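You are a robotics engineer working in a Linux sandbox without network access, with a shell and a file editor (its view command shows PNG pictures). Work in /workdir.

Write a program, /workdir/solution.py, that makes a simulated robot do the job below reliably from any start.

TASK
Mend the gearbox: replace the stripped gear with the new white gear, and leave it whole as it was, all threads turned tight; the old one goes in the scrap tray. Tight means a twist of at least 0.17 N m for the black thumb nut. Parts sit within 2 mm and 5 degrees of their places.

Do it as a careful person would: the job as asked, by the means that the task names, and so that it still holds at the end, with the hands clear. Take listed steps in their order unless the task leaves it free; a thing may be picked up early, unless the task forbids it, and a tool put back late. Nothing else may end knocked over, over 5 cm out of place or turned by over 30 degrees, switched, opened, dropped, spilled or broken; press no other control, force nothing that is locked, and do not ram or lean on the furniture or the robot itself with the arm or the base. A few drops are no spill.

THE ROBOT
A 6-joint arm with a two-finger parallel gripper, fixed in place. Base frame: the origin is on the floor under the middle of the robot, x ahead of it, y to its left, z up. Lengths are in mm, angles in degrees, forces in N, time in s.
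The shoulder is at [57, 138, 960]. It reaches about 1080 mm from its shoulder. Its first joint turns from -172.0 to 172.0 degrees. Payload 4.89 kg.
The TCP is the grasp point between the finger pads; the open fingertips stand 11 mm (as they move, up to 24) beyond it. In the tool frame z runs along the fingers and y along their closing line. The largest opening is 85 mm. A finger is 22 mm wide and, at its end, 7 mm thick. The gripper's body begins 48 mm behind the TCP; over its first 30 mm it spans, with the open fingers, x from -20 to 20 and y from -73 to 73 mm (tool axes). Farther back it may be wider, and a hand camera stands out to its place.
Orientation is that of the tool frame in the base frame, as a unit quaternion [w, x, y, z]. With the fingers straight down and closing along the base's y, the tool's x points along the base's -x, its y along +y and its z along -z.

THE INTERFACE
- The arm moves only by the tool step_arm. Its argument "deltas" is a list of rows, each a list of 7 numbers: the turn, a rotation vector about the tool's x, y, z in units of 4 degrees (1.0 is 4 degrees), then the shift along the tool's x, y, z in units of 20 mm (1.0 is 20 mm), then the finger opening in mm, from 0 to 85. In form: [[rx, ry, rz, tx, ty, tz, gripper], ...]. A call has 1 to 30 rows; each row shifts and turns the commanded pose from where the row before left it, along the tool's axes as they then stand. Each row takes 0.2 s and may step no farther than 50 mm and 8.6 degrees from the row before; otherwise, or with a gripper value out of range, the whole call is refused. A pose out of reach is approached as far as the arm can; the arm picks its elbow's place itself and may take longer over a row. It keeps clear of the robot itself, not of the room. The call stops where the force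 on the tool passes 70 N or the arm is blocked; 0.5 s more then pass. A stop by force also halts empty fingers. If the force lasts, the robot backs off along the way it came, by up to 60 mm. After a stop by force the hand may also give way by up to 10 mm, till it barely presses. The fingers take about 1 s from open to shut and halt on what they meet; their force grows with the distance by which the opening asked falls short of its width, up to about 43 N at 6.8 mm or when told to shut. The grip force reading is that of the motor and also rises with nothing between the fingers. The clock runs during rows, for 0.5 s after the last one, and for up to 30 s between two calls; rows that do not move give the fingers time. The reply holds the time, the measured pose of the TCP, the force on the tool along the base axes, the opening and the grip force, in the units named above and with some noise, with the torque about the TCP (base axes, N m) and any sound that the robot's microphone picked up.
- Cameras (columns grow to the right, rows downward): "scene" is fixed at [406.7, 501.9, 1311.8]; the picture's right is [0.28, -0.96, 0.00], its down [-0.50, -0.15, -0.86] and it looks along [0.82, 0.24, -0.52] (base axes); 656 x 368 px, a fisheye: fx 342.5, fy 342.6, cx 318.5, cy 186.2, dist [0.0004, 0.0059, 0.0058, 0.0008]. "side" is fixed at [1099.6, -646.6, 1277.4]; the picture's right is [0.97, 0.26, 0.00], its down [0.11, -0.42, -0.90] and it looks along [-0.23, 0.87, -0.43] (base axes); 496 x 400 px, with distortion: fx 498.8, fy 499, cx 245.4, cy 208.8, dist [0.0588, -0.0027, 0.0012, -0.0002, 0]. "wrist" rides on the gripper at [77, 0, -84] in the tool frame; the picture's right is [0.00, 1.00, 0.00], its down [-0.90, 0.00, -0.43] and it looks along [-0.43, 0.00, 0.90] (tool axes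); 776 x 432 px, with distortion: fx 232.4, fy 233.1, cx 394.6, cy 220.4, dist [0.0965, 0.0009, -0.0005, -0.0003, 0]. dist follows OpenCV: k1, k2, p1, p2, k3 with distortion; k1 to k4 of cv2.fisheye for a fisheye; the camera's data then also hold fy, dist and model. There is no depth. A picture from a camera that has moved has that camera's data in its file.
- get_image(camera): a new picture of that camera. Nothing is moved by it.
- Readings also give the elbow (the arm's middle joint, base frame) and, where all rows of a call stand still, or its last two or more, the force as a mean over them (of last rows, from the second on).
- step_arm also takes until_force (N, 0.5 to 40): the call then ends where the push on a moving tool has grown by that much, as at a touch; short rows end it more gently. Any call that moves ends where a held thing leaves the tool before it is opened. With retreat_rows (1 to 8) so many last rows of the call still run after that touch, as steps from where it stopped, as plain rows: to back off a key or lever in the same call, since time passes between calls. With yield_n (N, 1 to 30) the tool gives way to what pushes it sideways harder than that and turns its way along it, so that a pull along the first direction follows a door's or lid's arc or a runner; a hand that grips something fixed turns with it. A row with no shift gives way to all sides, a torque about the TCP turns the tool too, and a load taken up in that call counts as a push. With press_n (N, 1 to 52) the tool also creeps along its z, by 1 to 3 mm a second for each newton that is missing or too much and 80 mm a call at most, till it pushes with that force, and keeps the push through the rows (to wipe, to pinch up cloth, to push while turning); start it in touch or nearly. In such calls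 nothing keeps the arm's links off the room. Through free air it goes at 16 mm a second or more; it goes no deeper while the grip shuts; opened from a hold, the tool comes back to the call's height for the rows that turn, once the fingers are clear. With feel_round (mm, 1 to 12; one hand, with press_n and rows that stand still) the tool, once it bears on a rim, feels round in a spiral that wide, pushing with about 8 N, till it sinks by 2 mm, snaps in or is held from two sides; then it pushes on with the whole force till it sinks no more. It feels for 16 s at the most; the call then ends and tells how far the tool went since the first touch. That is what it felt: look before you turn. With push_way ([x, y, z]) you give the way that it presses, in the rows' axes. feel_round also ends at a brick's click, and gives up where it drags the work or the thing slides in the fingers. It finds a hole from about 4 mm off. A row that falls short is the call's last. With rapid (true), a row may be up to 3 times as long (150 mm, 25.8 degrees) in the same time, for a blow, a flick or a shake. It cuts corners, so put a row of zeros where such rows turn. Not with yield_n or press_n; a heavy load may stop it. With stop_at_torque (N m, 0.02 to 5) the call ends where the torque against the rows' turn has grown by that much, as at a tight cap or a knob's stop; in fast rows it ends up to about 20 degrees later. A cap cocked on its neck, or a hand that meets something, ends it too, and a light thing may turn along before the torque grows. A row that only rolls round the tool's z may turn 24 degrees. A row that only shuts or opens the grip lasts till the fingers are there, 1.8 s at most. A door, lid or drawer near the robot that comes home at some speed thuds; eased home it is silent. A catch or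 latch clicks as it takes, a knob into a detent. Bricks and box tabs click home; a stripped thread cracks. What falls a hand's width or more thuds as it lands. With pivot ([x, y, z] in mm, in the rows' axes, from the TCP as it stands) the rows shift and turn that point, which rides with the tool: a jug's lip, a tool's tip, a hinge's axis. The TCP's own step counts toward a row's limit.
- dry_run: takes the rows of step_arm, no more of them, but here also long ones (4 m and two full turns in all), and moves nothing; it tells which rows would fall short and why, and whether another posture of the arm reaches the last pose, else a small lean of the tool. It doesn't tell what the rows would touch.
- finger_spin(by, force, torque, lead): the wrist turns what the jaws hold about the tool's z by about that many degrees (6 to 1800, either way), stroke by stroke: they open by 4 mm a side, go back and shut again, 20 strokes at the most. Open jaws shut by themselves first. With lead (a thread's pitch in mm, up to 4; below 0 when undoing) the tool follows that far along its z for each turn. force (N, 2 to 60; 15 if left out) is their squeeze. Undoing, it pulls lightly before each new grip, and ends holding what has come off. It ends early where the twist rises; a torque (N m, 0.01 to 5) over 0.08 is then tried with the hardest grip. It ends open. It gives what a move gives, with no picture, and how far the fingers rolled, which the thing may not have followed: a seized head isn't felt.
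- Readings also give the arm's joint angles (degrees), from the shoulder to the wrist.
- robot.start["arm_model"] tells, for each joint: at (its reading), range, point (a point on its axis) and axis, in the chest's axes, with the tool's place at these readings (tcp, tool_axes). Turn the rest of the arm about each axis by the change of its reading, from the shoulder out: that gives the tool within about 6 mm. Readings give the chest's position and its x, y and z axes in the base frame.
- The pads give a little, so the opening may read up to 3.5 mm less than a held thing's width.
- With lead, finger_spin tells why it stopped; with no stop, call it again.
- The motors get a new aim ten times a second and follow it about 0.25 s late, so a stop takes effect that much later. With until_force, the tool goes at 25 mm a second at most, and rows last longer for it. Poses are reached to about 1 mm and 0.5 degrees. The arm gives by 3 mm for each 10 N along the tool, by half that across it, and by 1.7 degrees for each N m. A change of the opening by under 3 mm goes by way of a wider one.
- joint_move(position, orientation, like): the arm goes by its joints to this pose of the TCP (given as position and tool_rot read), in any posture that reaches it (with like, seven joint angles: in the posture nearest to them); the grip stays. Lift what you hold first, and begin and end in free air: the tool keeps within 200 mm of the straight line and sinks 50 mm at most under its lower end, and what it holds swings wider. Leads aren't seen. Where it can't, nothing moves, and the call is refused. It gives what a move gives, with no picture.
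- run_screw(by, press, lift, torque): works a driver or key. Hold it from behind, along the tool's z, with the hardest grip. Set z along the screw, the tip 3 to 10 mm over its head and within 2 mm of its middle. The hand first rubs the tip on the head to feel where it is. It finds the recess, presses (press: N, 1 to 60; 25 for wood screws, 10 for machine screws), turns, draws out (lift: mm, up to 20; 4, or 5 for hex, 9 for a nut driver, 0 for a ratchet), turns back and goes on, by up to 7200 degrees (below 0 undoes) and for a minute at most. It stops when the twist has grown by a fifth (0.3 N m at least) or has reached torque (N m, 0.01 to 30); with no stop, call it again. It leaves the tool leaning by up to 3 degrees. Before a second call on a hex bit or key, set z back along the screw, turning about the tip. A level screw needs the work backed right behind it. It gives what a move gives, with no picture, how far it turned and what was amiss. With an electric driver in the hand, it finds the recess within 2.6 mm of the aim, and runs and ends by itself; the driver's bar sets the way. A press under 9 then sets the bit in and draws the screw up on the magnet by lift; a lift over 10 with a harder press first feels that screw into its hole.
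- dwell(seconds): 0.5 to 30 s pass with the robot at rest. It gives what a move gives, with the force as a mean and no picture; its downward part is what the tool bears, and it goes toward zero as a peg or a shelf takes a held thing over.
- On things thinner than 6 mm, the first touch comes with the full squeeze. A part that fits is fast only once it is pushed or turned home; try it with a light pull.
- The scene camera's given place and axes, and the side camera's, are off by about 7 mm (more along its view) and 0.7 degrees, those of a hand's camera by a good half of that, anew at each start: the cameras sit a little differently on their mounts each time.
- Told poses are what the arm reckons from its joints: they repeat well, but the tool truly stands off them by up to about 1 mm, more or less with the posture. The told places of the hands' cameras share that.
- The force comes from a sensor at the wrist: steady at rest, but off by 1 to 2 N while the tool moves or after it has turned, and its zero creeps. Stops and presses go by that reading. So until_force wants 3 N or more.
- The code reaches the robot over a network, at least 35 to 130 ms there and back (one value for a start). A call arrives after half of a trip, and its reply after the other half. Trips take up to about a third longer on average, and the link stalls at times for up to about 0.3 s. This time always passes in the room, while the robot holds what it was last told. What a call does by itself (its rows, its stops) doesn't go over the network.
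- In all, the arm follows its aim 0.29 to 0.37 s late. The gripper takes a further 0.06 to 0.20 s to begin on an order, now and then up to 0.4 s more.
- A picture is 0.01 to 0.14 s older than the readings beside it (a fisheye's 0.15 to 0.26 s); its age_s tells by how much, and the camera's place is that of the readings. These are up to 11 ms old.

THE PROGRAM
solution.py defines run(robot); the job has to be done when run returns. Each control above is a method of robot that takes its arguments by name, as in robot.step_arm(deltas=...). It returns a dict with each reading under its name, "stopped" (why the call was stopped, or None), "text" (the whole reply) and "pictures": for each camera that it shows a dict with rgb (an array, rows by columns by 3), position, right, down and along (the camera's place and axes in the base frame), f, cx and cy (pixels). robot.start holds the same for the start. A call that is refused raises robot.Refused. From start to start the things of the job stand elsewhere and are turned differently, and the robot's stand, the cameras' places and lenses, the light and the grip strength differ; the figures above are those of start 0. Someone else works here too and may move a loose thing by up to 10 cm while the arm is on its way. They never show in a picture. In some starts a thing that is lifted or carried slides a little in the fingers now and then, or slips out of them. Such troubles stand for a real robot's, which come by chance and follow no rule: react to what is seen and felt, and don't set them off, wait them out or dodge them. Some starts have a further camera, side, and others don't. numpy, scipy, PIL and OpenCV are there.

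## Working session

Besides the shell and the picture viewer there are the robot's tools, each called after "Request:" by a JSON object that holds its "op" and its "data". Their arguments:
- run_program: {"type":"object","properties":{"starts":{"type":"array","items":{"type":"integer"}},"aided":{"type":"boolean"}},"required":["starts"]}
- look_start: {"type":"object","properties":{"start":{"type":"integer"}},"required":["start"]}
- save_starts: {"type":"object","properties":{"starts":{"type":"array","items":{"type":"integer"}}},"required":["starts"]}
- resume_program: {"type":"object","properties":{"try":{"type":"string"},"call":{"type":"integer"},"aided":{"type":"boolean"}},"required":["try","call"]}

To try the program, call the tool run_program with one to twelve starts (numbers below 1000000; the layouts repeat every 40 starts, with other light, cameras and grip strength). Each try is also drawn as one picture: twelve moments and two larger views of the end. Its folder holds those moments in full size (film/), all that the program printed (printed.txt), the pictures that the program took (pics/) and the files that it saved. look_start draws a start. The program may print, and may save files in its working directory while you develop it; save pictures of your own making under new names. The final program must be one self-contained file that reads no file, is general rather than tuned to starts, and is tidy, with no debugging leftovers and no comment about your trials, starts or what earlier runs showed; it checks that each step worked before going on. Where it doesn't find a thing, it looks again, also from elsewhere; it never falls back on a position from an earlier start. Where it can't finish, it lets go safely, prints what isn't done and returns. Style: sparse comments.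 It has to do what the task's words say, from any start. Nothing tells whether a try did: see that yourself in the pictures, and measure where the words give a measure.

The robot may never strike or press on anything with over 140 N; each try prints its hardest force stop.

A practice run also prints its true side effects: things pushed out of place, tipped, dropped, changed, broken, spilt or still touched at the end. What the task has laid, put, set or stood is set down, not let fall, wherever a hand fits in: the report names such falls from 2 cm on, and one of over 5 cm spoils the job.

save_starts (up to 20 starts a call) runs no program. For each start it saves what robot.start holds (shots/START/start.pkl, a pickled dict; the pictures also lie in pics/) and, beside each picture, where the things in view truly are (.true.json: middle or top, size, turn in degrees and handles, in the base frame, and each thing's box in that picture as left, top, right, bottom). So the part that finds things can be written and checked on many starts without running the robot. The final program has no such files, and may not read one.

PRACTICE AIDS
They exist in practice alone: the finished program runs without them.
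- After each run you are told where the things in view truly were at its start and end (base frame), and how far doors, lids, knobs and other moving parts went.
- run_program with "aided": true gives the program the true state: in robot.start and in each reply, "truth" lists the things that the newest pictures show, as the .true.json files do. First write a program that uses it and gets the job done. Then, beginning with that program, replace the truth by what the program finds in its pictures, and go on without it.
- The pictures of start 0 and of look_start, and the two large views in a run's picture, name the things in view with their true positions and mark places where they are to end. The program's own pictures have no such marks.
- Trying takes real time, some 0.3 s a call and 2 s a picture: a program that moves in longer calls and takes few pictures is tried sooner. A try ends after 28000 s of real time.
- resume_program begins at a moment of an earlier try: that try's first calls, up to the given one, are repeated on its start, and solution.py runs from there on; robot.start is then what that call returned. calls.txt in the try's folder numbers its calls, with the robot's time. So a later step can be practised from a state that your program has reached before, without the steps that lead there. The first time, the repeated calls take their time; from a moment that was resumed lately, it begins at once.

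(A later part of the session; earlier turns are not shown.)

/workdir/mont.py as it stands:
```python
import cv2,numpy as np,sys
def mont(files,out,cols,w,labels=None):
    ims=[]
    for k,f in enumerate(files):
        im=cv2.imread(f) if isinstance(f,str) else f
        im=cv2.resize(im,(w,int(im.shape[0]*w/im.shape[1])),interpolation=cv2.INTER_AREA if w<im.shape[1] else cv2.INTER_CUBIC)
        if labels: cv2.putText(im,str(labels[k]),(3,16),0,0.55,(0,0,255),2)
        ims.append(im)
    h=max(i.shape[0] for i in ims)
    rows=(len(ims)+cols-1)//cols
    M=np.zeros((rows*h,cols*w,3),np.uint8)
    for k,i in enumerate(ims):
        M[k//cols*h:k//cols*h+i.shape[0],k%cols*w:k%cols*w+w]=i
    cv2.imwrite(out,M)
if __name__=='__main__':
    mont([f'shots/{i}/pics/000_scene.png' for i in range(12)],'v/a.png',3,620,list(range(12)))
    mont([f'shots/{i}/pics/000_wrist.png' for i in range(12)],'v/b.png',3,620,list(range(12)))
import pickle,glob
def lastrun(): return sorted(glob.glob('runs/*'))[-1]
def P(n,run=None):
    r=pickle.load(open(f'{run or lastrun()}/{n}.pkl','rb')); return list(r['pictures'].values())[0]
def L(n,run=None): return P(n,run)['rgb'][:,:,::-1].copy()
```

```bash
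cd /workdir; cat src/p1_vision.py
```

```text
"""Mend the gearbox: swap its stripped gear for the new white one.

Lengths are in mm and angles in degrees. A pose is (x, y, z of the foot, yaw).
"""
import cv2
import numpy as np
from scipy.spatial.transform import Rotation

DESK = 750.0
TRAY_FLOOR = 4.0
ARM_AXIS = np.array([60.0, 0.0])
UPRIGHT_REACH = 902.0
TRAVEL = DESK + 136
SURVEY_HEIGHT = DESK + 297
CAMERA_OFFSET = 77.0
ROLL_LIMIT = 168.0
THREAD_PITCH = 0.8
TIGHT = 0.28

RED, GREEN, BLUE = np.eye(3)
LIGHT = np.full(3, 0.5)
ANY = np.zeros(3)
UP = np.array([0.0, 0.0, 1.0])


# Geometry

def wrap(angle, period=360.0):
    return (angle + period / 2) % period - period / 2


def direction(angle):
    a = np.radians(angle)
    return np.stack([np.cos(a), np.sin(a), 0 * a], -1)


def turn(angle):
    return np.array([direction(angle), direction(angle + 90.0), UP]).T


def at(point, z):
    return np.array([point[0], point[1], z], float)


def to_world(pose, points):
    return np.asarray(points, float) @ turn(pose[3]).T + pose[:3]


def to_body(pose, points):
    return (np.asarray(points, float) - pose[:3]) @ turn(pose[3])


def apart(a, b):
    return np.linalg.norm(np.asarray(a)[..., :2] - np.asarray(b)[..., :2], axis=-1)


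def bearing(point, origin=ARM_AXIS):
    return np.degrees(np.arctan2(point[1] - origin[1], point[0] - origin[0]))


def lattice(centre, radius, cell):
    steps = np.arange(-round(radius / cell), round(radius / cell) + 1) * float(cell)
    x, y = np.meshgrid(steps, steps)
    return np.stack([x, y, 0 * x], -1) + np.asarray(centre, float)[:3]


def small_turn(degrees):
    return cv2.Rodrigues(np.radians(degrees))[0]


# Shapes. An edge is a row of: place, outward normal, colour change outward, wall height.

def edges(points, normals, change, wall):
    return np.c_[points, normals, np.tile([*change, wall], (len(points), 1))]


def line(start, end, count, change, wall=0.0):
    along = np.subtract(end, start)
    normal = np.cross(along, UP) / np.linalg.norm(along)
    points = start + np.outer(np.arange(1, count + 1) / (count + 1), along)
    return edges(points, np.tile(normal, (count, 1)), change, wall)


def rectangle(us, vs, z, counts, change, wall=0.0):
    corners = [(us[0], vs[0], z), (us[1], vs[0], z), (us[1], vs[1], z), (us[0], vs[1], z)]
    return np.vstack([line(corners[k], corners[(k + 1) % 4], counts[k % 2], change, wall)
                      for k in range(4)])


def circle(u, z, radius, count, change, wall=0.0):
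    normals = direction(np.arange(count) * 360.0 / count)
    return edges(normals * radius + [u, 0, z], normals, change, wall)


def flanks():
    middles = 7.5 + 15.0 * np.arange(24)
    return np.vstack([edges(23.8 * direction(middles + side * 3.3) + 6 * UP,
                            direction(middles + side * 75.0), ANY, np.inf) for side in (-1, 1)])


class Shape:
    """A few edges to search by, many edges to measure by, and boxes that may hide them."""

    def __init__(self, rough, fine, solids=(), yaws=(0.0,)):
        self.rough, self.fine = np.vstack(rough), np.vstack(fine)
        self.solids, self.yaws = list(solids), yaws

    def plus(self, other, offset):
        shift = np.r_[offset, np.zeros(7)]
        solids = self.solids + [np.add(box, offset) for box in other.solids]
        return Shape([self.rough, other.rough + shift], [self.fine, other.fine + shift],
                     solids, self.yaws)

    def hides(self, points, eye, beyond):
        way = points - eye + 1e-9
        hidden = np.zeros(len(points), bool)
        for low, high in self.solids:
            a, b = (low - eye) / way, (high - eye) / way
            enter, leave = np.minimum(a, b).max(1), np.maximum(a, b).min(1)
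            hidden |= (enter < leave) & ((enter < 1) | beyond)
        return hidden

    def seen_from(self, eye):
        rows = self.fine.copy()
        points, normals, walls = rows[:, :3], rows[:, 3:6], rows[:, 9]
        facing = ((eye - points) * normals).sum(1) / (eye[2] - points[:, 2])
        hidden = self.hides(points - normals, eye, False)
        hidden |= np.isinf(walls) & (facing > 0.03)
        points[:, 2] -= np.where(np.isfinite(walls) & (facing > 0), walls, 0)
        hidden |= self.hides(points + 1.5 * normals, eye, False)
        hidden |= self.hides(points + 0.5 * normals, eye, walls > 0)
        return rows[~hidden]


SHAFTS = (-23.15, 11.3, 45.75)
STUDS = (-85.0, 85.0)
ALL_ROUND = np.arange(0.0, 360.0, 3.0)

FRAME = Shape(
    [rectangle((-108, 108), (-40, 40), 0, (8, 4), RED),
     rectangle((-100, 100), (-33, 33), 35, (8, 4), RED),
     rectangle((-81, -35), (-31, -23), 35, (5, 1), -LIGHT)],
    [rectangle((-108, 108), (-40, 40), 4, (10, 8), RED, 4),
     rectangle((-99.8, 99.8), (-32.85, 32.85), 35.2, (30, 14), RED, np.inf),
     rectangle((-81.3, -34.9), (-30.8, -23.35), 35.6, (16, 6), -LIGHT)],
    [[(-108, -40, 0.5), (108, 40, 3.5)], [(-100, -33, 4), (100, 33, 35)],
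     [(-91, -6, 35), (-79, 6, 67)], [(79, -6, 35), (91, 6, 67)]],
    ALL_ROUND)
GEARED_FRAME = Shape([FRAME.rough], [FRAME.fine],
                     FRAME.solids + [[(u - 18, -24, z), (u + 18, 24, z + 6)]
                                     for u, z in zip(SHAFTS, (37, 45, 53))], ALL_ROUND)
COVER_MARKS = Shape(
    [rectangle((-70, -56), (-11, 11), 3, (2, 4), GREEN - RED)],
    [rectangle((-70, -56), (-11, 11), 3.3, (6, 10), GREEN - RED)]
    + [circle(u, 3, 2.85, 16, LIGHT) for u in SHAFTS],
    [[(-96, -13, 0.3), (96, 13, 2.7)], [(-47, 11, 3), (47, 13, 14)],
     [(-47, -13, 3), (47, -11, 14)]])
COVER = Shape(
    [COVER_MARKS.rough, rectangle((-96, 96), (-13, 13), 3, (10, 3), RED - BLUE)],
    [rectangle((-70, -56), (-11, 11), 3.3, (6, 10), GREEN - RED),
     rectangle((-96, 96), (-13, 13), 3, (30, 6), ANY, np.inf)]
    + [circle(u, 3, 2.75, 12, ANY) for u in SHAFTS + STUDS],
    COVER_MARKS.solids, np.arange(0.0, 360.0, 2.0))
NUT_BORE = Shape([circle(0, 12, 12.5, 12, RED)], [circle(0, 12.6, 2.55, 16, 2 * LIGHT)],
                 [[(-11, -7, 4), (11, 7, 12)], [(-7, -11, 4), (7, 11, 12)]])
NUT = Shape([NUT_BORE.rough], [NUT_BORE.fine, circle(0, 12.6, 11.6, 32, RED, np.inf)])
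TRAY = Shape([rectangle((-55, 55), (-55, 55), 15, (6, 6), 2 * GREEN - BLUE)],
             [rectangle((-55, 55), (-55, 55), 19, (12, 12), 2 * GREEN - BLUE, np.inf)],
             yaws=np.arange(0.0, 90.0, 5.0))
COVERED_FRAME = GEARED_FRAME.plus(COVER_MARKS, (0, 0, 67))
GEARBOX = COVERED_FRAME.plus(NUT_BORE, (STUDS[0], 0, 70)).plus(NUT_BORE, (STUDS[1], 0, 70))


def gear_shape(height, change):
    return Shape([circle(0, 6, 23, 24, change)], [flanks(), circle(0, height, 2.7, 24, ANY)])


# Pictures

def camera_axes(picture):
    return np.array([picture["right"], picture["down"], picture["along"]], float).T


class View:
    """A picture of the wrist camera.

    `rig` is the camera's told place and axes on the hand; `mount` corrects its turn,
    its place and the hand's tilt.
    """

    def __init__(self, picture, hand, opening, rig, mount):
        self.rgb = cv2.GaussianBlur(np.asarray(picture["rgb"], np.float32), (0, 0), 0.6)
        self.focal = np.array([picture["f"], picture.get("fy", picture["f"])])
        self.middle = np.array([picture["cx"], picture["cy"]]) - 0.4
        self.dist = np.array(picture.get("dist", np.zeros(5)), float)
        self.told_axes = camera_axes(picture)
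        self.hand, self.hand_axes = hand, self.told_axes @ rig[1].T
        self.told_eye = hand + self.hand_axes @ rig[0]
        self.set_mount(mount)
        self.open = np.zeros(self.rgb.shape[:2], np.uint8)
        self.open[4:-35, 4:-4] = 1
        tip = 24 - 13 * (opening / 85) ** 2.5
        outline = [(x * wide, opening / 2 + out, z) for x in (-1, 1) for wide, out, z in
                   ((12.5, -1, tip), (12.5, 9, tip), (14, -1, -50), (14, 18, tip - 30))]
        knuckle = [(x * 18, y, z) for x in (-1, 1) for y, z in
                   ((opening / 2, -50), (opening / 2 + 12, tip - 36), (75, -45), (75, -65))]
        for side in (-1, 1):
            for corners in (outline, knuckle):
                self.mask(hand + np.multiply(corners, [1, side, 1]) @ self.hand_axes.T)

    def set_mount(self, mount):
        tilt = small_turn([mount[6], mount[7], 0.0])
        self.eye = self.hand + tilt @ (self.told_eye + self.told_axes @ mount[3:6] - self.hand)
        self.axes = tilt @ self.told_axes @ small_turn(mount[:3])

    def mask(self, corners):
        pixels = np.clip(self.project(corners), -3000, 3000).round().astype(np.int32)
        cv2.fillConvexPoly(self.open, cv2.convexHull(pixels), 0)

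    def project(self, points):
        q = (points - self.eye) @ self.axes
        depth = np.maximum(q[..., 2], 1.0)
        x, y = np.clip(q[..., 0] / depth, -5, 5), np.clip(q[..., 1] / depth, -5, 5)
        k1, k2, p1, p2, k3 = self.dist
        r2 = x * x + y * y
        gain = 1 + r2 * (k1 + r2 * (k2 + r2 * k3))
        bent = [x * gain + 2 * p1 * x * y + p2 * (r2 + 2 * x * x),
                y * gain + p1 * (r2 + 2 * y * y) + 2 * p2 * x * y]
        return np.stack(bent, -1) * self.focal + self.middle

    def sample(self, image, pixels, how=cv2.INTER_CUBIC):
        grid = np.float32(pixels).reshape(-1, pixels.shape[-2], 2)
        values = cv2.remap(image, grid, None, how, borderMode=cv2.BORDER_REPLICATE)
        return values.reshape(pixels.shape[:-1] + image.shape[2:])

    def colours(self, points):
        return self.sample(self.rgb, self.project(points))

    def shows(self, points):
        return self.sample(self.open, self.project(points), cv2.INTER_NEAREST) > 0


def scan(view, shape, centre, radius, count=4, cell=3.0):
    """Search round `centre` for the shape's rough edges; give the best (score, pose) pairs."""
    rough = shape.rough
    margin = int(apart(rough, (0, 0)).max() / cell) + 3
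    size = 2 * round(radius / cell) + 1
    planes, layers = {}, {}
    for z in set(rough[:, 2]):
        points = lattice(centre[:3] + z * UP, (size // 2 + margin) * cell, cell)
        planes[z] = np.where(view.shows(points)[..., None], view.colours(points), np.nan)
    for key in {(row[2], *row[6:9]) for row in rough}:
        layers[key] = np.float32(planes[key[0]] @ key[1:] / 40)
    best = np.full((size, size), -1.0, np.float32)
    best_yaw = np.zeros((size, size), np.float32)
    for yaw in shape.yaws:
        total = np.zeros((size, size), np.float32)
        middles = rough[:, :3] @ turn(yaw).T / cell + margin
        normals = rough[:, 3:6] @ turn(yaw).T * 1.3
        for row, (x0, y0, _), (x1, y1, _) in zip(rough, np.rint(middles - normals).astype(int),
                                                 np.rint(middles + normals).astype(int)):
            layer = layers[(row[2], *row[6:9])]
            rise = layer[y1:y1 + size, x1:x1 + size] - layer[y0:y0 + size, x0:x0 + size]
            total += np.fmin(np.fmax(rise, -0.1), 1.0)
        best_yaw[total > best] = yaw
        best = np.maximum(best, total)
    found = []
    for _ in range(count):
        i, j = np.unravel_index(best.argmax(), best.shape)
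        offset = np.array([j - size // 2, i - size // 2, 0]) * cell
        found.append((best[i, j] / len(rough), np.r_[centre[:3] + offset, best_yaw[i, j]]))
        cv2.circle(best, (int(j), int(i)), 4, -1.0, -1)
    return found


class Match:
    """Where a view shows a shape's edges, sought within `reach` pixels of a given pose."""

    def __init__(self, view, shape, pose, reach):
        self.view = view
        rows = shape.seen_from(to_body(pose, view.eye))
        world = to_world(pose, rows[:, :3])
        outward = rows[:, 3:6] @ turn(pose[3]).T
        pixels = view.project(world)
        along = view.project(world + 0.1 * np.cross(UP, outward)) - pixels
        normals = np.c_[-along[:, 1], along[:, 0]]
        normals /= np.linalg.norm(normals, axis=1, keepdims=True) + 1e-12
        steps = np.arange(-reach - 1, reach + 1.01, 0.25)
        strips = view.sample(view.rgb, pixels[:, None] + steps[:, None] * normals[:, None])
        rise = strips[:, 6:] - strips[:, :-6]
        change = rows[:, None, 6:9]
        strength = np.where(change.any(2), (rise * change).sum(2), np.linalg.norm(rise, axis=2))
        steps = steps[4:-4]
        before, here, after = strength[:, :-2], strength[:, 1:-1], strength[:, 2:]
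        peaks = here * ((here >= before) & (here >= after))
        pick = np.arange(len(rows)), (peaks / (1 + (steps / reach) ** 2)).argmax(1)
        bend = np.minimum((before - 2 * here + after)[pick], -1e-6)
        offsets = steps[pick[1]] + 0.125 * (before - after)[pick] / bend
        shown = view.shows(world)
        hit = shown & (peaks[pick] > 6)
        self.shown = int(shown.sum())
        self.close = int((hit & (abs(offsets) < 0.9)).sum())
        self.points, self.normals = rows[hit, :3], normals[hit]
        self.targets = (pixels + offsets[:, None] * normals)[hit]

    def errors(self, pose):
        pixels = self.view.project(to_world(pose, self.points))
        return ((pixels - self.targets) * self.normals).sum(1)


def solve(errors, start, prior, spread, scale):
    """Robust least squares, with each unknown held near `prior` according to its `spread`."""
    values = np.array(start, float)
    hold = (0.3 / np.maximum(spread, 1e-4)) ** 2
    for _ in range(4):
        now = errors(values)
        slopes = np.array([errors(values + 1e-3 * step) - now
                           for step in np.eye(len(values))]).T / 1e-3
        weighted = slopes.T / (1 + (now / scale) ** 2)
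        values -= np.linalg.solve(weighted @ slopes + np.diag(hold),
                                  weighted @ now + hold * (values - prior))
    return values


def agreement(views, shape, pose):
    """The share of the edges in sight that are where they should be, in the worst view."""
    matches = [Match(view, shape, pose, 2.0) for view in views]
    return min(m.close / max(m.shown, min(30, len(shape.fine) / 2)) for m in matches)


def fit(views, shape, pose, spread=(9, 9, 0, 9), reaches=(6, 4, 2.5, 1.5, 1.5)):
    """Refine a pose; give it with its agreement."""
    prior = pose = np.array(pose, float)
    for reach in reaches:
        matches = [Match(view, shape, pose, reach) for view in views]
        pose = solve(lambda p: np.concatenate([m.errors(p) for m in matches]),
                     pose, prior, spread, reach / 3)
    return pose, agreement(views, shape, pose)


def fit_mount(views, shape, pose):
    """Find the camera's mount and the shape's pose together, from views at several headings."""
    def errors(values):
        for match in matches:
            match.view.set_mount(values[4:])
        return np.concatenate([match.errors(values[:4]) for match in matches])

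    prior = values = np.r_[pose, np.zeros(8)]
    spread = [20, 20, 0, 20, 0.3, 0.3, 0.3, 4, 4, 4, 0.1, 0.1]
    matches = [Match(view, shape, fit([view], shape, pose, (9, 9, 3, 3), (12, 8, 5, 3))[0], 3)
               for view in views]
    for scale, reach in ((6, 3), (1, 2), (0.6, 1.5), (0.4, 1.5), (0.4, 1.5)):
        values = solve(errors, values, prior, spread, scale)
        errors(values)
        matches = [Match(view, shape, values[:4], reach) for view in views]
    return values[4:], values[:4], agreement(views, shape, values[:4])


def ripple(view, centres, radius, teeth):
    """How the colour goes up and down `teeth` times round each centre, and how evenly."""
    angles = np.arange(teeth * 6) * 60.0 / teeth
    points = centres[:, None] + radius * direction(angles)
    colours = view.colours(points)
    shown = view.shows(points)
    shown &= np.roll(shown, 3, 1) & np.roll(shown, -3, 1)
    swing = colours - (np.roll(colours, 3, 1) + np.roll(colours, -3, 1)) / 2
    swing *= (shown / (np.linalg.norm(swing, axis=2) + 12))[..., None]
    wave = np.einsum("nac,a->nc", swing, np.exp(1j * np.radians(angles * teeth)))
    return wave * 2 / np.maximum(shown.sum(1), teeth * 2)[:, None]


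def find_teeth(view, pose, radius=6.0):
    """Centre a gear on its ring of teeth and turn it to face a gap; give the ring's clearness."""
    centre = pose[:3] + 6 * UP
    for span, cell in ((radius, 1.0), (min(radius, 0.8), 0.2)):
        centres = lattice(centre, span, cell).reshape(-1, 3)
        waves = ripple(view, centres, 23.6, 24)
        best = np.linalg.norm(waves, axis=1).argmax()
        centre, wave = centres[best], waves[best]
    rays = direction(np.arange(0.0, 360.0, 2.5))
    shown = view.shows(centre + 19.5 * rays) & view.shows(centre + 23 * rays)
    tooth = (view.colours(centre + 19.5 * rays) - view.colours(centre + 23 * rays))[shown].sum(0)
    gap = np.degrees(np.angle(wave @ tooth)) / 24 + 7.5
    return np.r_[centre - 6 * UP, pose[3] + wrap(gap - pose[3], 15)], np.linalg.norm(wave)


def pinion_yaw(view, pose):
    """The yaw at which a gap of the wheel lines up with a tooth of the pinion on it."""
    wave = sum(ripple(view, pose[None, :3] + 15 * UP, radius, 10).sum() for radius in (9, 10.3))
    yaws = pose[3] + 15.0 * np.arange(12)
    return yaws[abs(wrap(yaws - np.degrees(np.angle(wave)) / 10, 36)).argmin()]


def hsv(rgb):
    """Hue from -60 to 300, saturation and brightness."""
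    rgb = np.float32(np.clip(rgb, 0, 255)) / 255
    values = cv2.cvtColor(rgb.reshape(1, -1, 3), cv2.COLOR_RGB2HSV).reshape(rgb.shape)
    return (values[..., 0] + 60) % 360 - 60, values[..., 1], values[..., 2]


def colour_name(view, centre, radius):
    points = centre + radius * direction(np.arange(0.0, 360.0, 10.0))
    shown = view.shows(points)
    if not shown.any():
        return None
    hue, saturation, brightness = hsv(np.median(view.colours(points)[shown], axis=0))
    if saturation > 0.2 and 100 < hue < 180:
        return "green"
    if saturation > 0.42 and 200 < hue < 250 and brightness > 0.3:
        return "blue"
    if saturation > 0.14 and 30 < hue < 80:
        return "tan"
    if saturation > 0.25 and hue <= 30:
        return "red" if hue < 10 else "orange"
    return "grey"
```

```bash
cd /workdir; cat src/p2_arm.py; cat src/hook.py; cat build.py; cat ed.py; cat src/dev.py
```

```text
# The arm

class Stuck(Exception):
    """The job can't go on."""


class Lost(Exception):
    """The part isn't in the fingers."""


class Askew(Exception):
    """The part sits badly in the fingers and wants a new grip."""


def hand_axes(heading, lean=0.0):
    """Fingers down, the camera trailing `heading`, the tips leaning toward it."""
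    return turn(heading) @ np.diag([-1.0, 1.0, -1.0]) @ small_turn([0.0, -lean, 0.0])


def heading_of(axes):
    return np.degrees(np.arctan2(-axes[0, 1], axes[1, 1]))


def rotation_between(start, end):
    return Rotation.from_matrix(start.T @ end).as_rotvec(degrees=True)


class Arm:
    """Moves in base coordinates, and keeps track of the pose that it has commanded."""

    def __init__(self, robot):
        self.robot = robot
        self.jaws = 85.0
        self.read(robot.start)
        self.aim, self.aim_axes = self.place, self.axes

    def read(self, reply):
        self.place = np.array(reply["position"], float)
        self.axes = Rotation.from_quat(np.roll(reply["tool_rot"], -1)).as_matrix()
        self.heading = heading_of(self.axes)
        self.force = np.array(reply.get("mean force", reply["contact_force"]), float)
        self.torque = reply["ft_torque"][2]
        self.opening = reply["opening"]
        self.wrist = reply["joint angles"][-1]

    def send(self, rows, **limits):
        """Run rows; tell whether something stopped them."""
        for first in range(0, len(rows), 30):
            reply = self.robot.step_arm(deltas=rows[first:first + 30], **limits)
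            self.read(reply)
            if reply["stopped"] or "out of reach" in reply["text"]:
                self.aim, self.aim_axes = self.place, self.axes
                if "left the tool" in reply["text"]:
                    raise Lost
                if reply["stopped"] and not limits:
                    raise Stuck(f"the arm was stopped: {reply['stopped']}")
                return bool(reply["stopped"])
        return False

    def rest(self, count):
        return [[0.0] * 6 + [self.jaws]] * count

    def rows(self, shift=(0, 0, 0), spin=(0, 0, 0), stride=35.0, swing=8.0):
        count = int(np.ceil(max(np.linalg.norm(shift) / stride, np.linalg.norm(spin) / swing, 1)))
        spin = np.divide(spin, count)
        rows = []
        for step in np.diff(np.outer(np.arange(count + 1) / count, shift).round(1), axis=0):
            rows.append([*(spin / 4).tolist(), *(step @ self.aim_axes / 20).tolist(), self.jaws])
            self.aim, self.aim_axes = self.aim + step, self.aim_axes @ small_turn(spin)
        return rows

    def roll(self, angle, rise=0.0, swing=23.9, **limits):
        return self.send(self.rows(rise * UP, (0, 0, angle), swing=swing), **limits)

    def wrist_for(self, place, heading):
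        """The last joint's angle with the hand at that place and heading."""
        return wrap(self.wrist + bearing(place) - bearing(self.place) + self.heading - heading)

    def go(self, place, heading, lean=0.0):
        """Up, across and down, rolling the way that the wrist allows."""
        if place[2] > self.aim[2] + 1:
            self.level(place[2])
        wrist = self.wrist_for(place, heading)
        heading += wrist - np.clip(wrist, -ROLL_LIMIT, ROLL_LIMIT)
        start = heading_of(self.aim_axes)
        roll = self.wrist_for(place, heading) - self.wrist - bearing(place) + bearing(self.place)
        roll += wrap(start - heading - roll)
        count = int(apart(place, self.aim) / 35) + 1
        on_the_way = np.clip(roll, -7.5 * count, 7.5 * count)
        origin = self.aim
        first_lean = np.degrees(np.arcsin(self.aim_axes[:, 2] @ direction(start)))
        rows = []
        if lean and abs(roll - on_the_way) > 0.1:
            rows += self.rows(spin=(0, 0, roll - on_the_way), swing=23.9)
            start, roll = start - roll + on_the_way, on_the_way
        for share in np.arange(1, count + 1) / count:
            axes = hand_axes(start - share * on_the_way, first_lean + share * (lean - first_lean))
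            point = origin + share * (at(place, origin[2]) - origin)
            rows += self.rows(point - self.aim, rotation_between(self.aim_axes, axes), 45, 8.4)
        if abs(roll - on_the_way) > 0.1:
            rows += self.rows(spin=(0, 0, roll - on_the_way), swing=23.9)
        self.send(rows + self.rows(place - self.aim) + self.rest(1))

    def level(self, z, stride=25.0):
        self.send(self.rows((z - self.aim[2]) * UP, stride=stride))

    def lower(self, z, stride=1.0, force=4.0):
        """Go down to `z` or to a touch; tell whether it touched."""
        return self.send(self.rows((z - self.aim[2]) * UP, stride=stride), until_force=force)

    def settle(self, target, axes, point=(0, 0, 0), lever=10.0):
        """Nudge until the readings put `point` of the hand on `target`."""
        for _ in range(3):
            miss = at(target - self.place - self.axes @ point, 0)
            twist = rotation_between(self.axes, axes)
            if apart(miss, (0, 0)) + lever * abs(np.radians(twist[2])) < 0.3 + lever / 600:
                break
            self.send(self.rows(0.8 * miss, 0.7 * twist) + self.rest(1))

    def grip(self, opening):
        self.jaws = float(opening)
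        self.send(self.rest(1))

    def feel(self, rise=0.0):
        """Rise a little and give the steady upward force on the hand."""
        self.send(self.rows(rise * UP) + self.rest(4))
        return self.force[2]


# ---- dev hook
import pickle as _pk, os as _os, sys as _sys, traceback as _tb
_run = run
_S = dict(n=0, t=0, pic=0, truth={})
_log = open('log.txt', 'w', buffering=1)
np.set_printoptions(suppress=True, precision=2, linewidth=200)
def _f(x):
    if isinstance(x, Part): return x.name + ('%+d' % x.seat[0] if 'nut' in x.name else '')
    if isinstance(x, View): return 'v%s' % getattr(x, 'n', '?')
    if isinstance(x, (tuple, list)): return '(' + ' '.join(map(_f, x)) + ')'
    if isinstance(x, (float, np.floating)): return '%.2f' % x
    if isinstance(x, Shape): return 'S%d' % len(x.fine)
    if callable(x): return getattr(x, '__name__', 'f')
    return str(x)
def L(*a): print('%d %.0f' % (_S['n'], _S['t']), *map(_f, a), file=_log)
class _Robot:
    def __init__(s, r): s.r = r; s.start = r.start; s.Refused = r.Refused
    def __getattr__(s, k):
        def call(**kw):
            rep = getattr(s.r, k)(**kw); _S['n'] += 1
            if k == 'get_image':
                _S['rep'] = rep
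                for t in rep.get('truth', []):
                    nm = t['name']
                    if 'foot_top_z' in t and any(w in nm for w in ('gear', 'nut', 'tray')):
                        v = (*t['centre'][:2], t['foot_top_z'][0], t['yaw'], t.get('tilt'))
                        if v not in _S['truth'].setdefault(nm, [])[-2 if 'nut' in nm else -1:]: _S['truth'][nm].append(v); L('   TRUE', nm, str(v))
            else:
                _S['t'] = rep['time_s']
                L('      .', _sys._getframe(2).f_code.co_name, len(kw.get('deltas', ())), rep['position'], 'q6', rep['joint angles'][-1], 'F', str(rep.get('mean force', rep['contact_force'])), 'T', str(rep['ft_torque']), 'o', rep['opening'], rep['grasp_force'], (rep['stopped'] or '')[11:60], 'REACH' if 'out of reach' in rep['text'] else '', *[x for x in rep['text'].split('\n') if 'sound' in x or 'heard' in x])
            return rep
        return call
def _trace(owner, name):
    f = owner[name] if isinstance(owner, dict) else getattr(owner, name)
    def g(*a, **k):
        b = [x for x in a if not isinstance(x, (Job, Arm))]
        if name in _OUTER: L('>', name, *b)
        try: r = f(*a, **k)
        except Exception as e:
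            if not getattr(e, 'told', 0):
                e.told = 1; w = '%s %s@%s:%d %s' % (type(e).__name__, e, name, _tb.extract_tb(e.__traceback__)[1].lineno, _f(b[:1])); L('!!', w); print(_S['n'], w)
            raise
        if r is not None: L('  =', name, *b[:3], '->', r)
        return r
    g.__name__ = name
    owner.__setitem__(name, g) if isinstance(owner, dict) else setattr(owner, name, g)
_QUIET = ('__init__', 'steps', 'look', 'tall_room', 'crowding', 'best_heading', 'look_from', 'look_down', 'survey', 'frame_shape', 'work_heading', 'held_pose', 'pick_heading', 'seat_pose', 'places')
_OUTER = ('transfer', 'take_out', 'pick_up', 'park', 'scrap', 'fit_part', 'search', 'inspect', 'push_home', 'tighten', 'unscrew')
for _n, _v in list(vars(Job).items()):
    if callable(_v) and _n not in _QUIET and not _n.startswith('spot'): _trace(Job, _n)
for _n in ('fit', 'fit_mount', 'pinion_yaw'): _trace(globals(), _n)
_look = Job.look
def _look2(s):
    v = _look(s); v.n = _S['n']; r = _S['rep']; p = dict(r['pictures']['wrist']); p['rgb'] = cv2.imencode('.png', p['rgb'])[1]
    _pk.dump((p, s.arm.place, s.arm.opening, s.rig, s.mount, r.get('truth', [])), open('v%d.pkl' % v.n, 'wb')); return v
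Job.look = _look2
_steps = Job.steps
def _steps2(s):
    st = _steps(s)
    def wrapped(k, f):
        def g(*a):
            d = {n: v for n, v in vars(s).items() if isinstance(v, np.ndarray)}
            _pk.dump((d, vars(s.desk), [{n: v for n, v in vars(p).items() if not isinstance(v, (Shape, View))} for p in s.parts]), open('state%d.pkl' % k, 'wb')); L('STEP', k); return f(*a)
        return g
    st = [(n, wrapped(k, f), a) for k, (n, f, a) in enumerate(st)]
    if _RESUME:
        d, desk, parts = _pk.load(open('/workdir/runs/%s/state%d.pkl' % _RESUME[:2], 'rb')); vars(s).update(d); vars(s.desk).update(desk)
        for p, q in zip(s.parts, parts): vars(p).update({k: q[k] for k in ('seat', 'seated', 'pose', 'phase') if k in q})
        s.arm.jaws = min(85.0, float(s.arm.opening)); st = st[_RESUME[1]:_RESUME[2]]
    return st[:_UPTO]
Job.steps = _steps2
def run(robot):
    cv2.setNumThreads(1)
    _run(_Robot(robot)); print('end', _S['n'], _S['t'])
import sys,glob
# build.py clean | build.py dev [upto] | build.py dev RUN STEP END ; extra file via env X
import os
s=''.join(open(f).read() for f in sorted(glob.glob('/workdir/src/p[0-9]_*.py')))
a=sys.argv[1:]
if a[0]=='dev':
    s+='\n_RESUME=%r\n_UPTO=%r\n'%((a[1],int(a[2]),int(a[3])) if len(a)>2 else None,int(a[1]) if len(a)==2 else None)+open('/workdir/src/hook.py').read()
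    if os.environ.get('X'): s+=open(os.environ['X']).read()
compile(s,'s','exec'); open('/workdir/solution.py','w').write(s)
import re
def rep(f,*pairs):
    f='/workdir/src/'+f; s=open(f).read()
    for a,b in zip(pairs[::2],pairs[1::2]):
        assert s.count(a)==1,(s.count(a),a); s=s.replace(a,b)
    open(f,'w').write(s)
def func(f,name,new):
    """replace def name (any indent) with new text (may hold several defs; '' deletes)"""
    f='/workdir/src/'+f; s=open(f).read()
    m=list(re.finditer(r'^( *)def %s\('%name,s,re.M)); assert len(m)==1,(name,len(m)); m=m[0]; ind=len(m[1])
    e=re.search(r'\n+(?= {0,%d}\S)'%ind,s[m.end():]); end=m.end()+e.start() if e else len(s.rstrip('\n'))
    if not new: end=m.end()+e.end()
    open(f,'w').write(s[:m.start()]+new.strip('\n')+s[end:])
import sys,pickle,glob,json,time; sys.path.insert(0,'/workdir')
for f in sorted(glob.glob('/workdir/src/p[0-9]_*.py')): exec(compile(open(f).read(),f,'exec'))
from mont import mont
np.set_printoptions(suppress=True,linewidth=200,precision=2)
def ld(run,n,mount=np.zeros(8)):
    r=pickle.load(open(f'/workdir/runs/{run}/{n}.pkl','rb')); d=r['reading']; q=d['tool_rot']
    v=View(r['pictures']['wrist'],np.array(d['position']),Rotation.from_quat([*q[1:],q[0]]).as_matrix(),d['opening'],mount)
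    v.T=tposes(r.get('truth',[])); return v
def tposes(truth):
    T={}
    for t in truth:
        if 'foot_top_z' in t: T[t['name']+('2' if t['name'] in T else '')]=np.array([*t['centre'][:2],t['foot_top_z'][0],t['yaw']],float)
    return T
def draw(v,items=(),k=2,mask=True,crop=None):
    im=v.rgb[:,:,::-1].copy()
    if mask: im[v.open==0]=im[v.open==0]*0.7+[0,60,0]
    im=cv2.resize(im,None,fx=k,fy=k,interpolation=cv2.INTER_CUBIC).clip(0,255).astype(np.uint8)
    for sh,p in items:
        rows=sh.seen_from(to_body(p,v.eye)); W=to_world(p,rows[:,:3])
        for q in v.project(W[v.shows(W)]): cv2.circle(im,tuple(int(x) for x in np.rint(q*k+(k-1)/2)),1+k//3,(0,0,255),-1)
        m=Match(v,sh,p,2)
        for q,e in zip(v.project(to_world(p,m.points)),m.errors(p)): cv2.circle(im,tuple(int(x) for x in np.rint(q*k+(k-1)/2)),1+k//3,(0,255,0) if abs(e)<.9 else (255,0,255),-1)
    if crop is not None:
        c=v.project(np.array(crop[0][:3]))*k; im=cv2.getRectSubPix(im,(int(crop[1]*k),int(crop[1]*k)),(float(c[0]),float(c[1])))
    return im
def lv(run,n):
    run=glob.glob('/workdir/runs/'+run)[-1]
    p,h,a,o,m,t=pickle.load(open(f'{run}/v{n}.pkl','rb')); p['rgb']=cv2.imdecode(p['rgb'],1); v=View(p,h,a,o,m); v.T=tposes(t); v.truth=t; v.n=n; return v
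def vns(run): return sorted(int(f.split('/v')[-1][:-4]) for f in glob.glob(glob.glob('/workdir/runs/'+run)[-1]+'/v*.pkl'))
```

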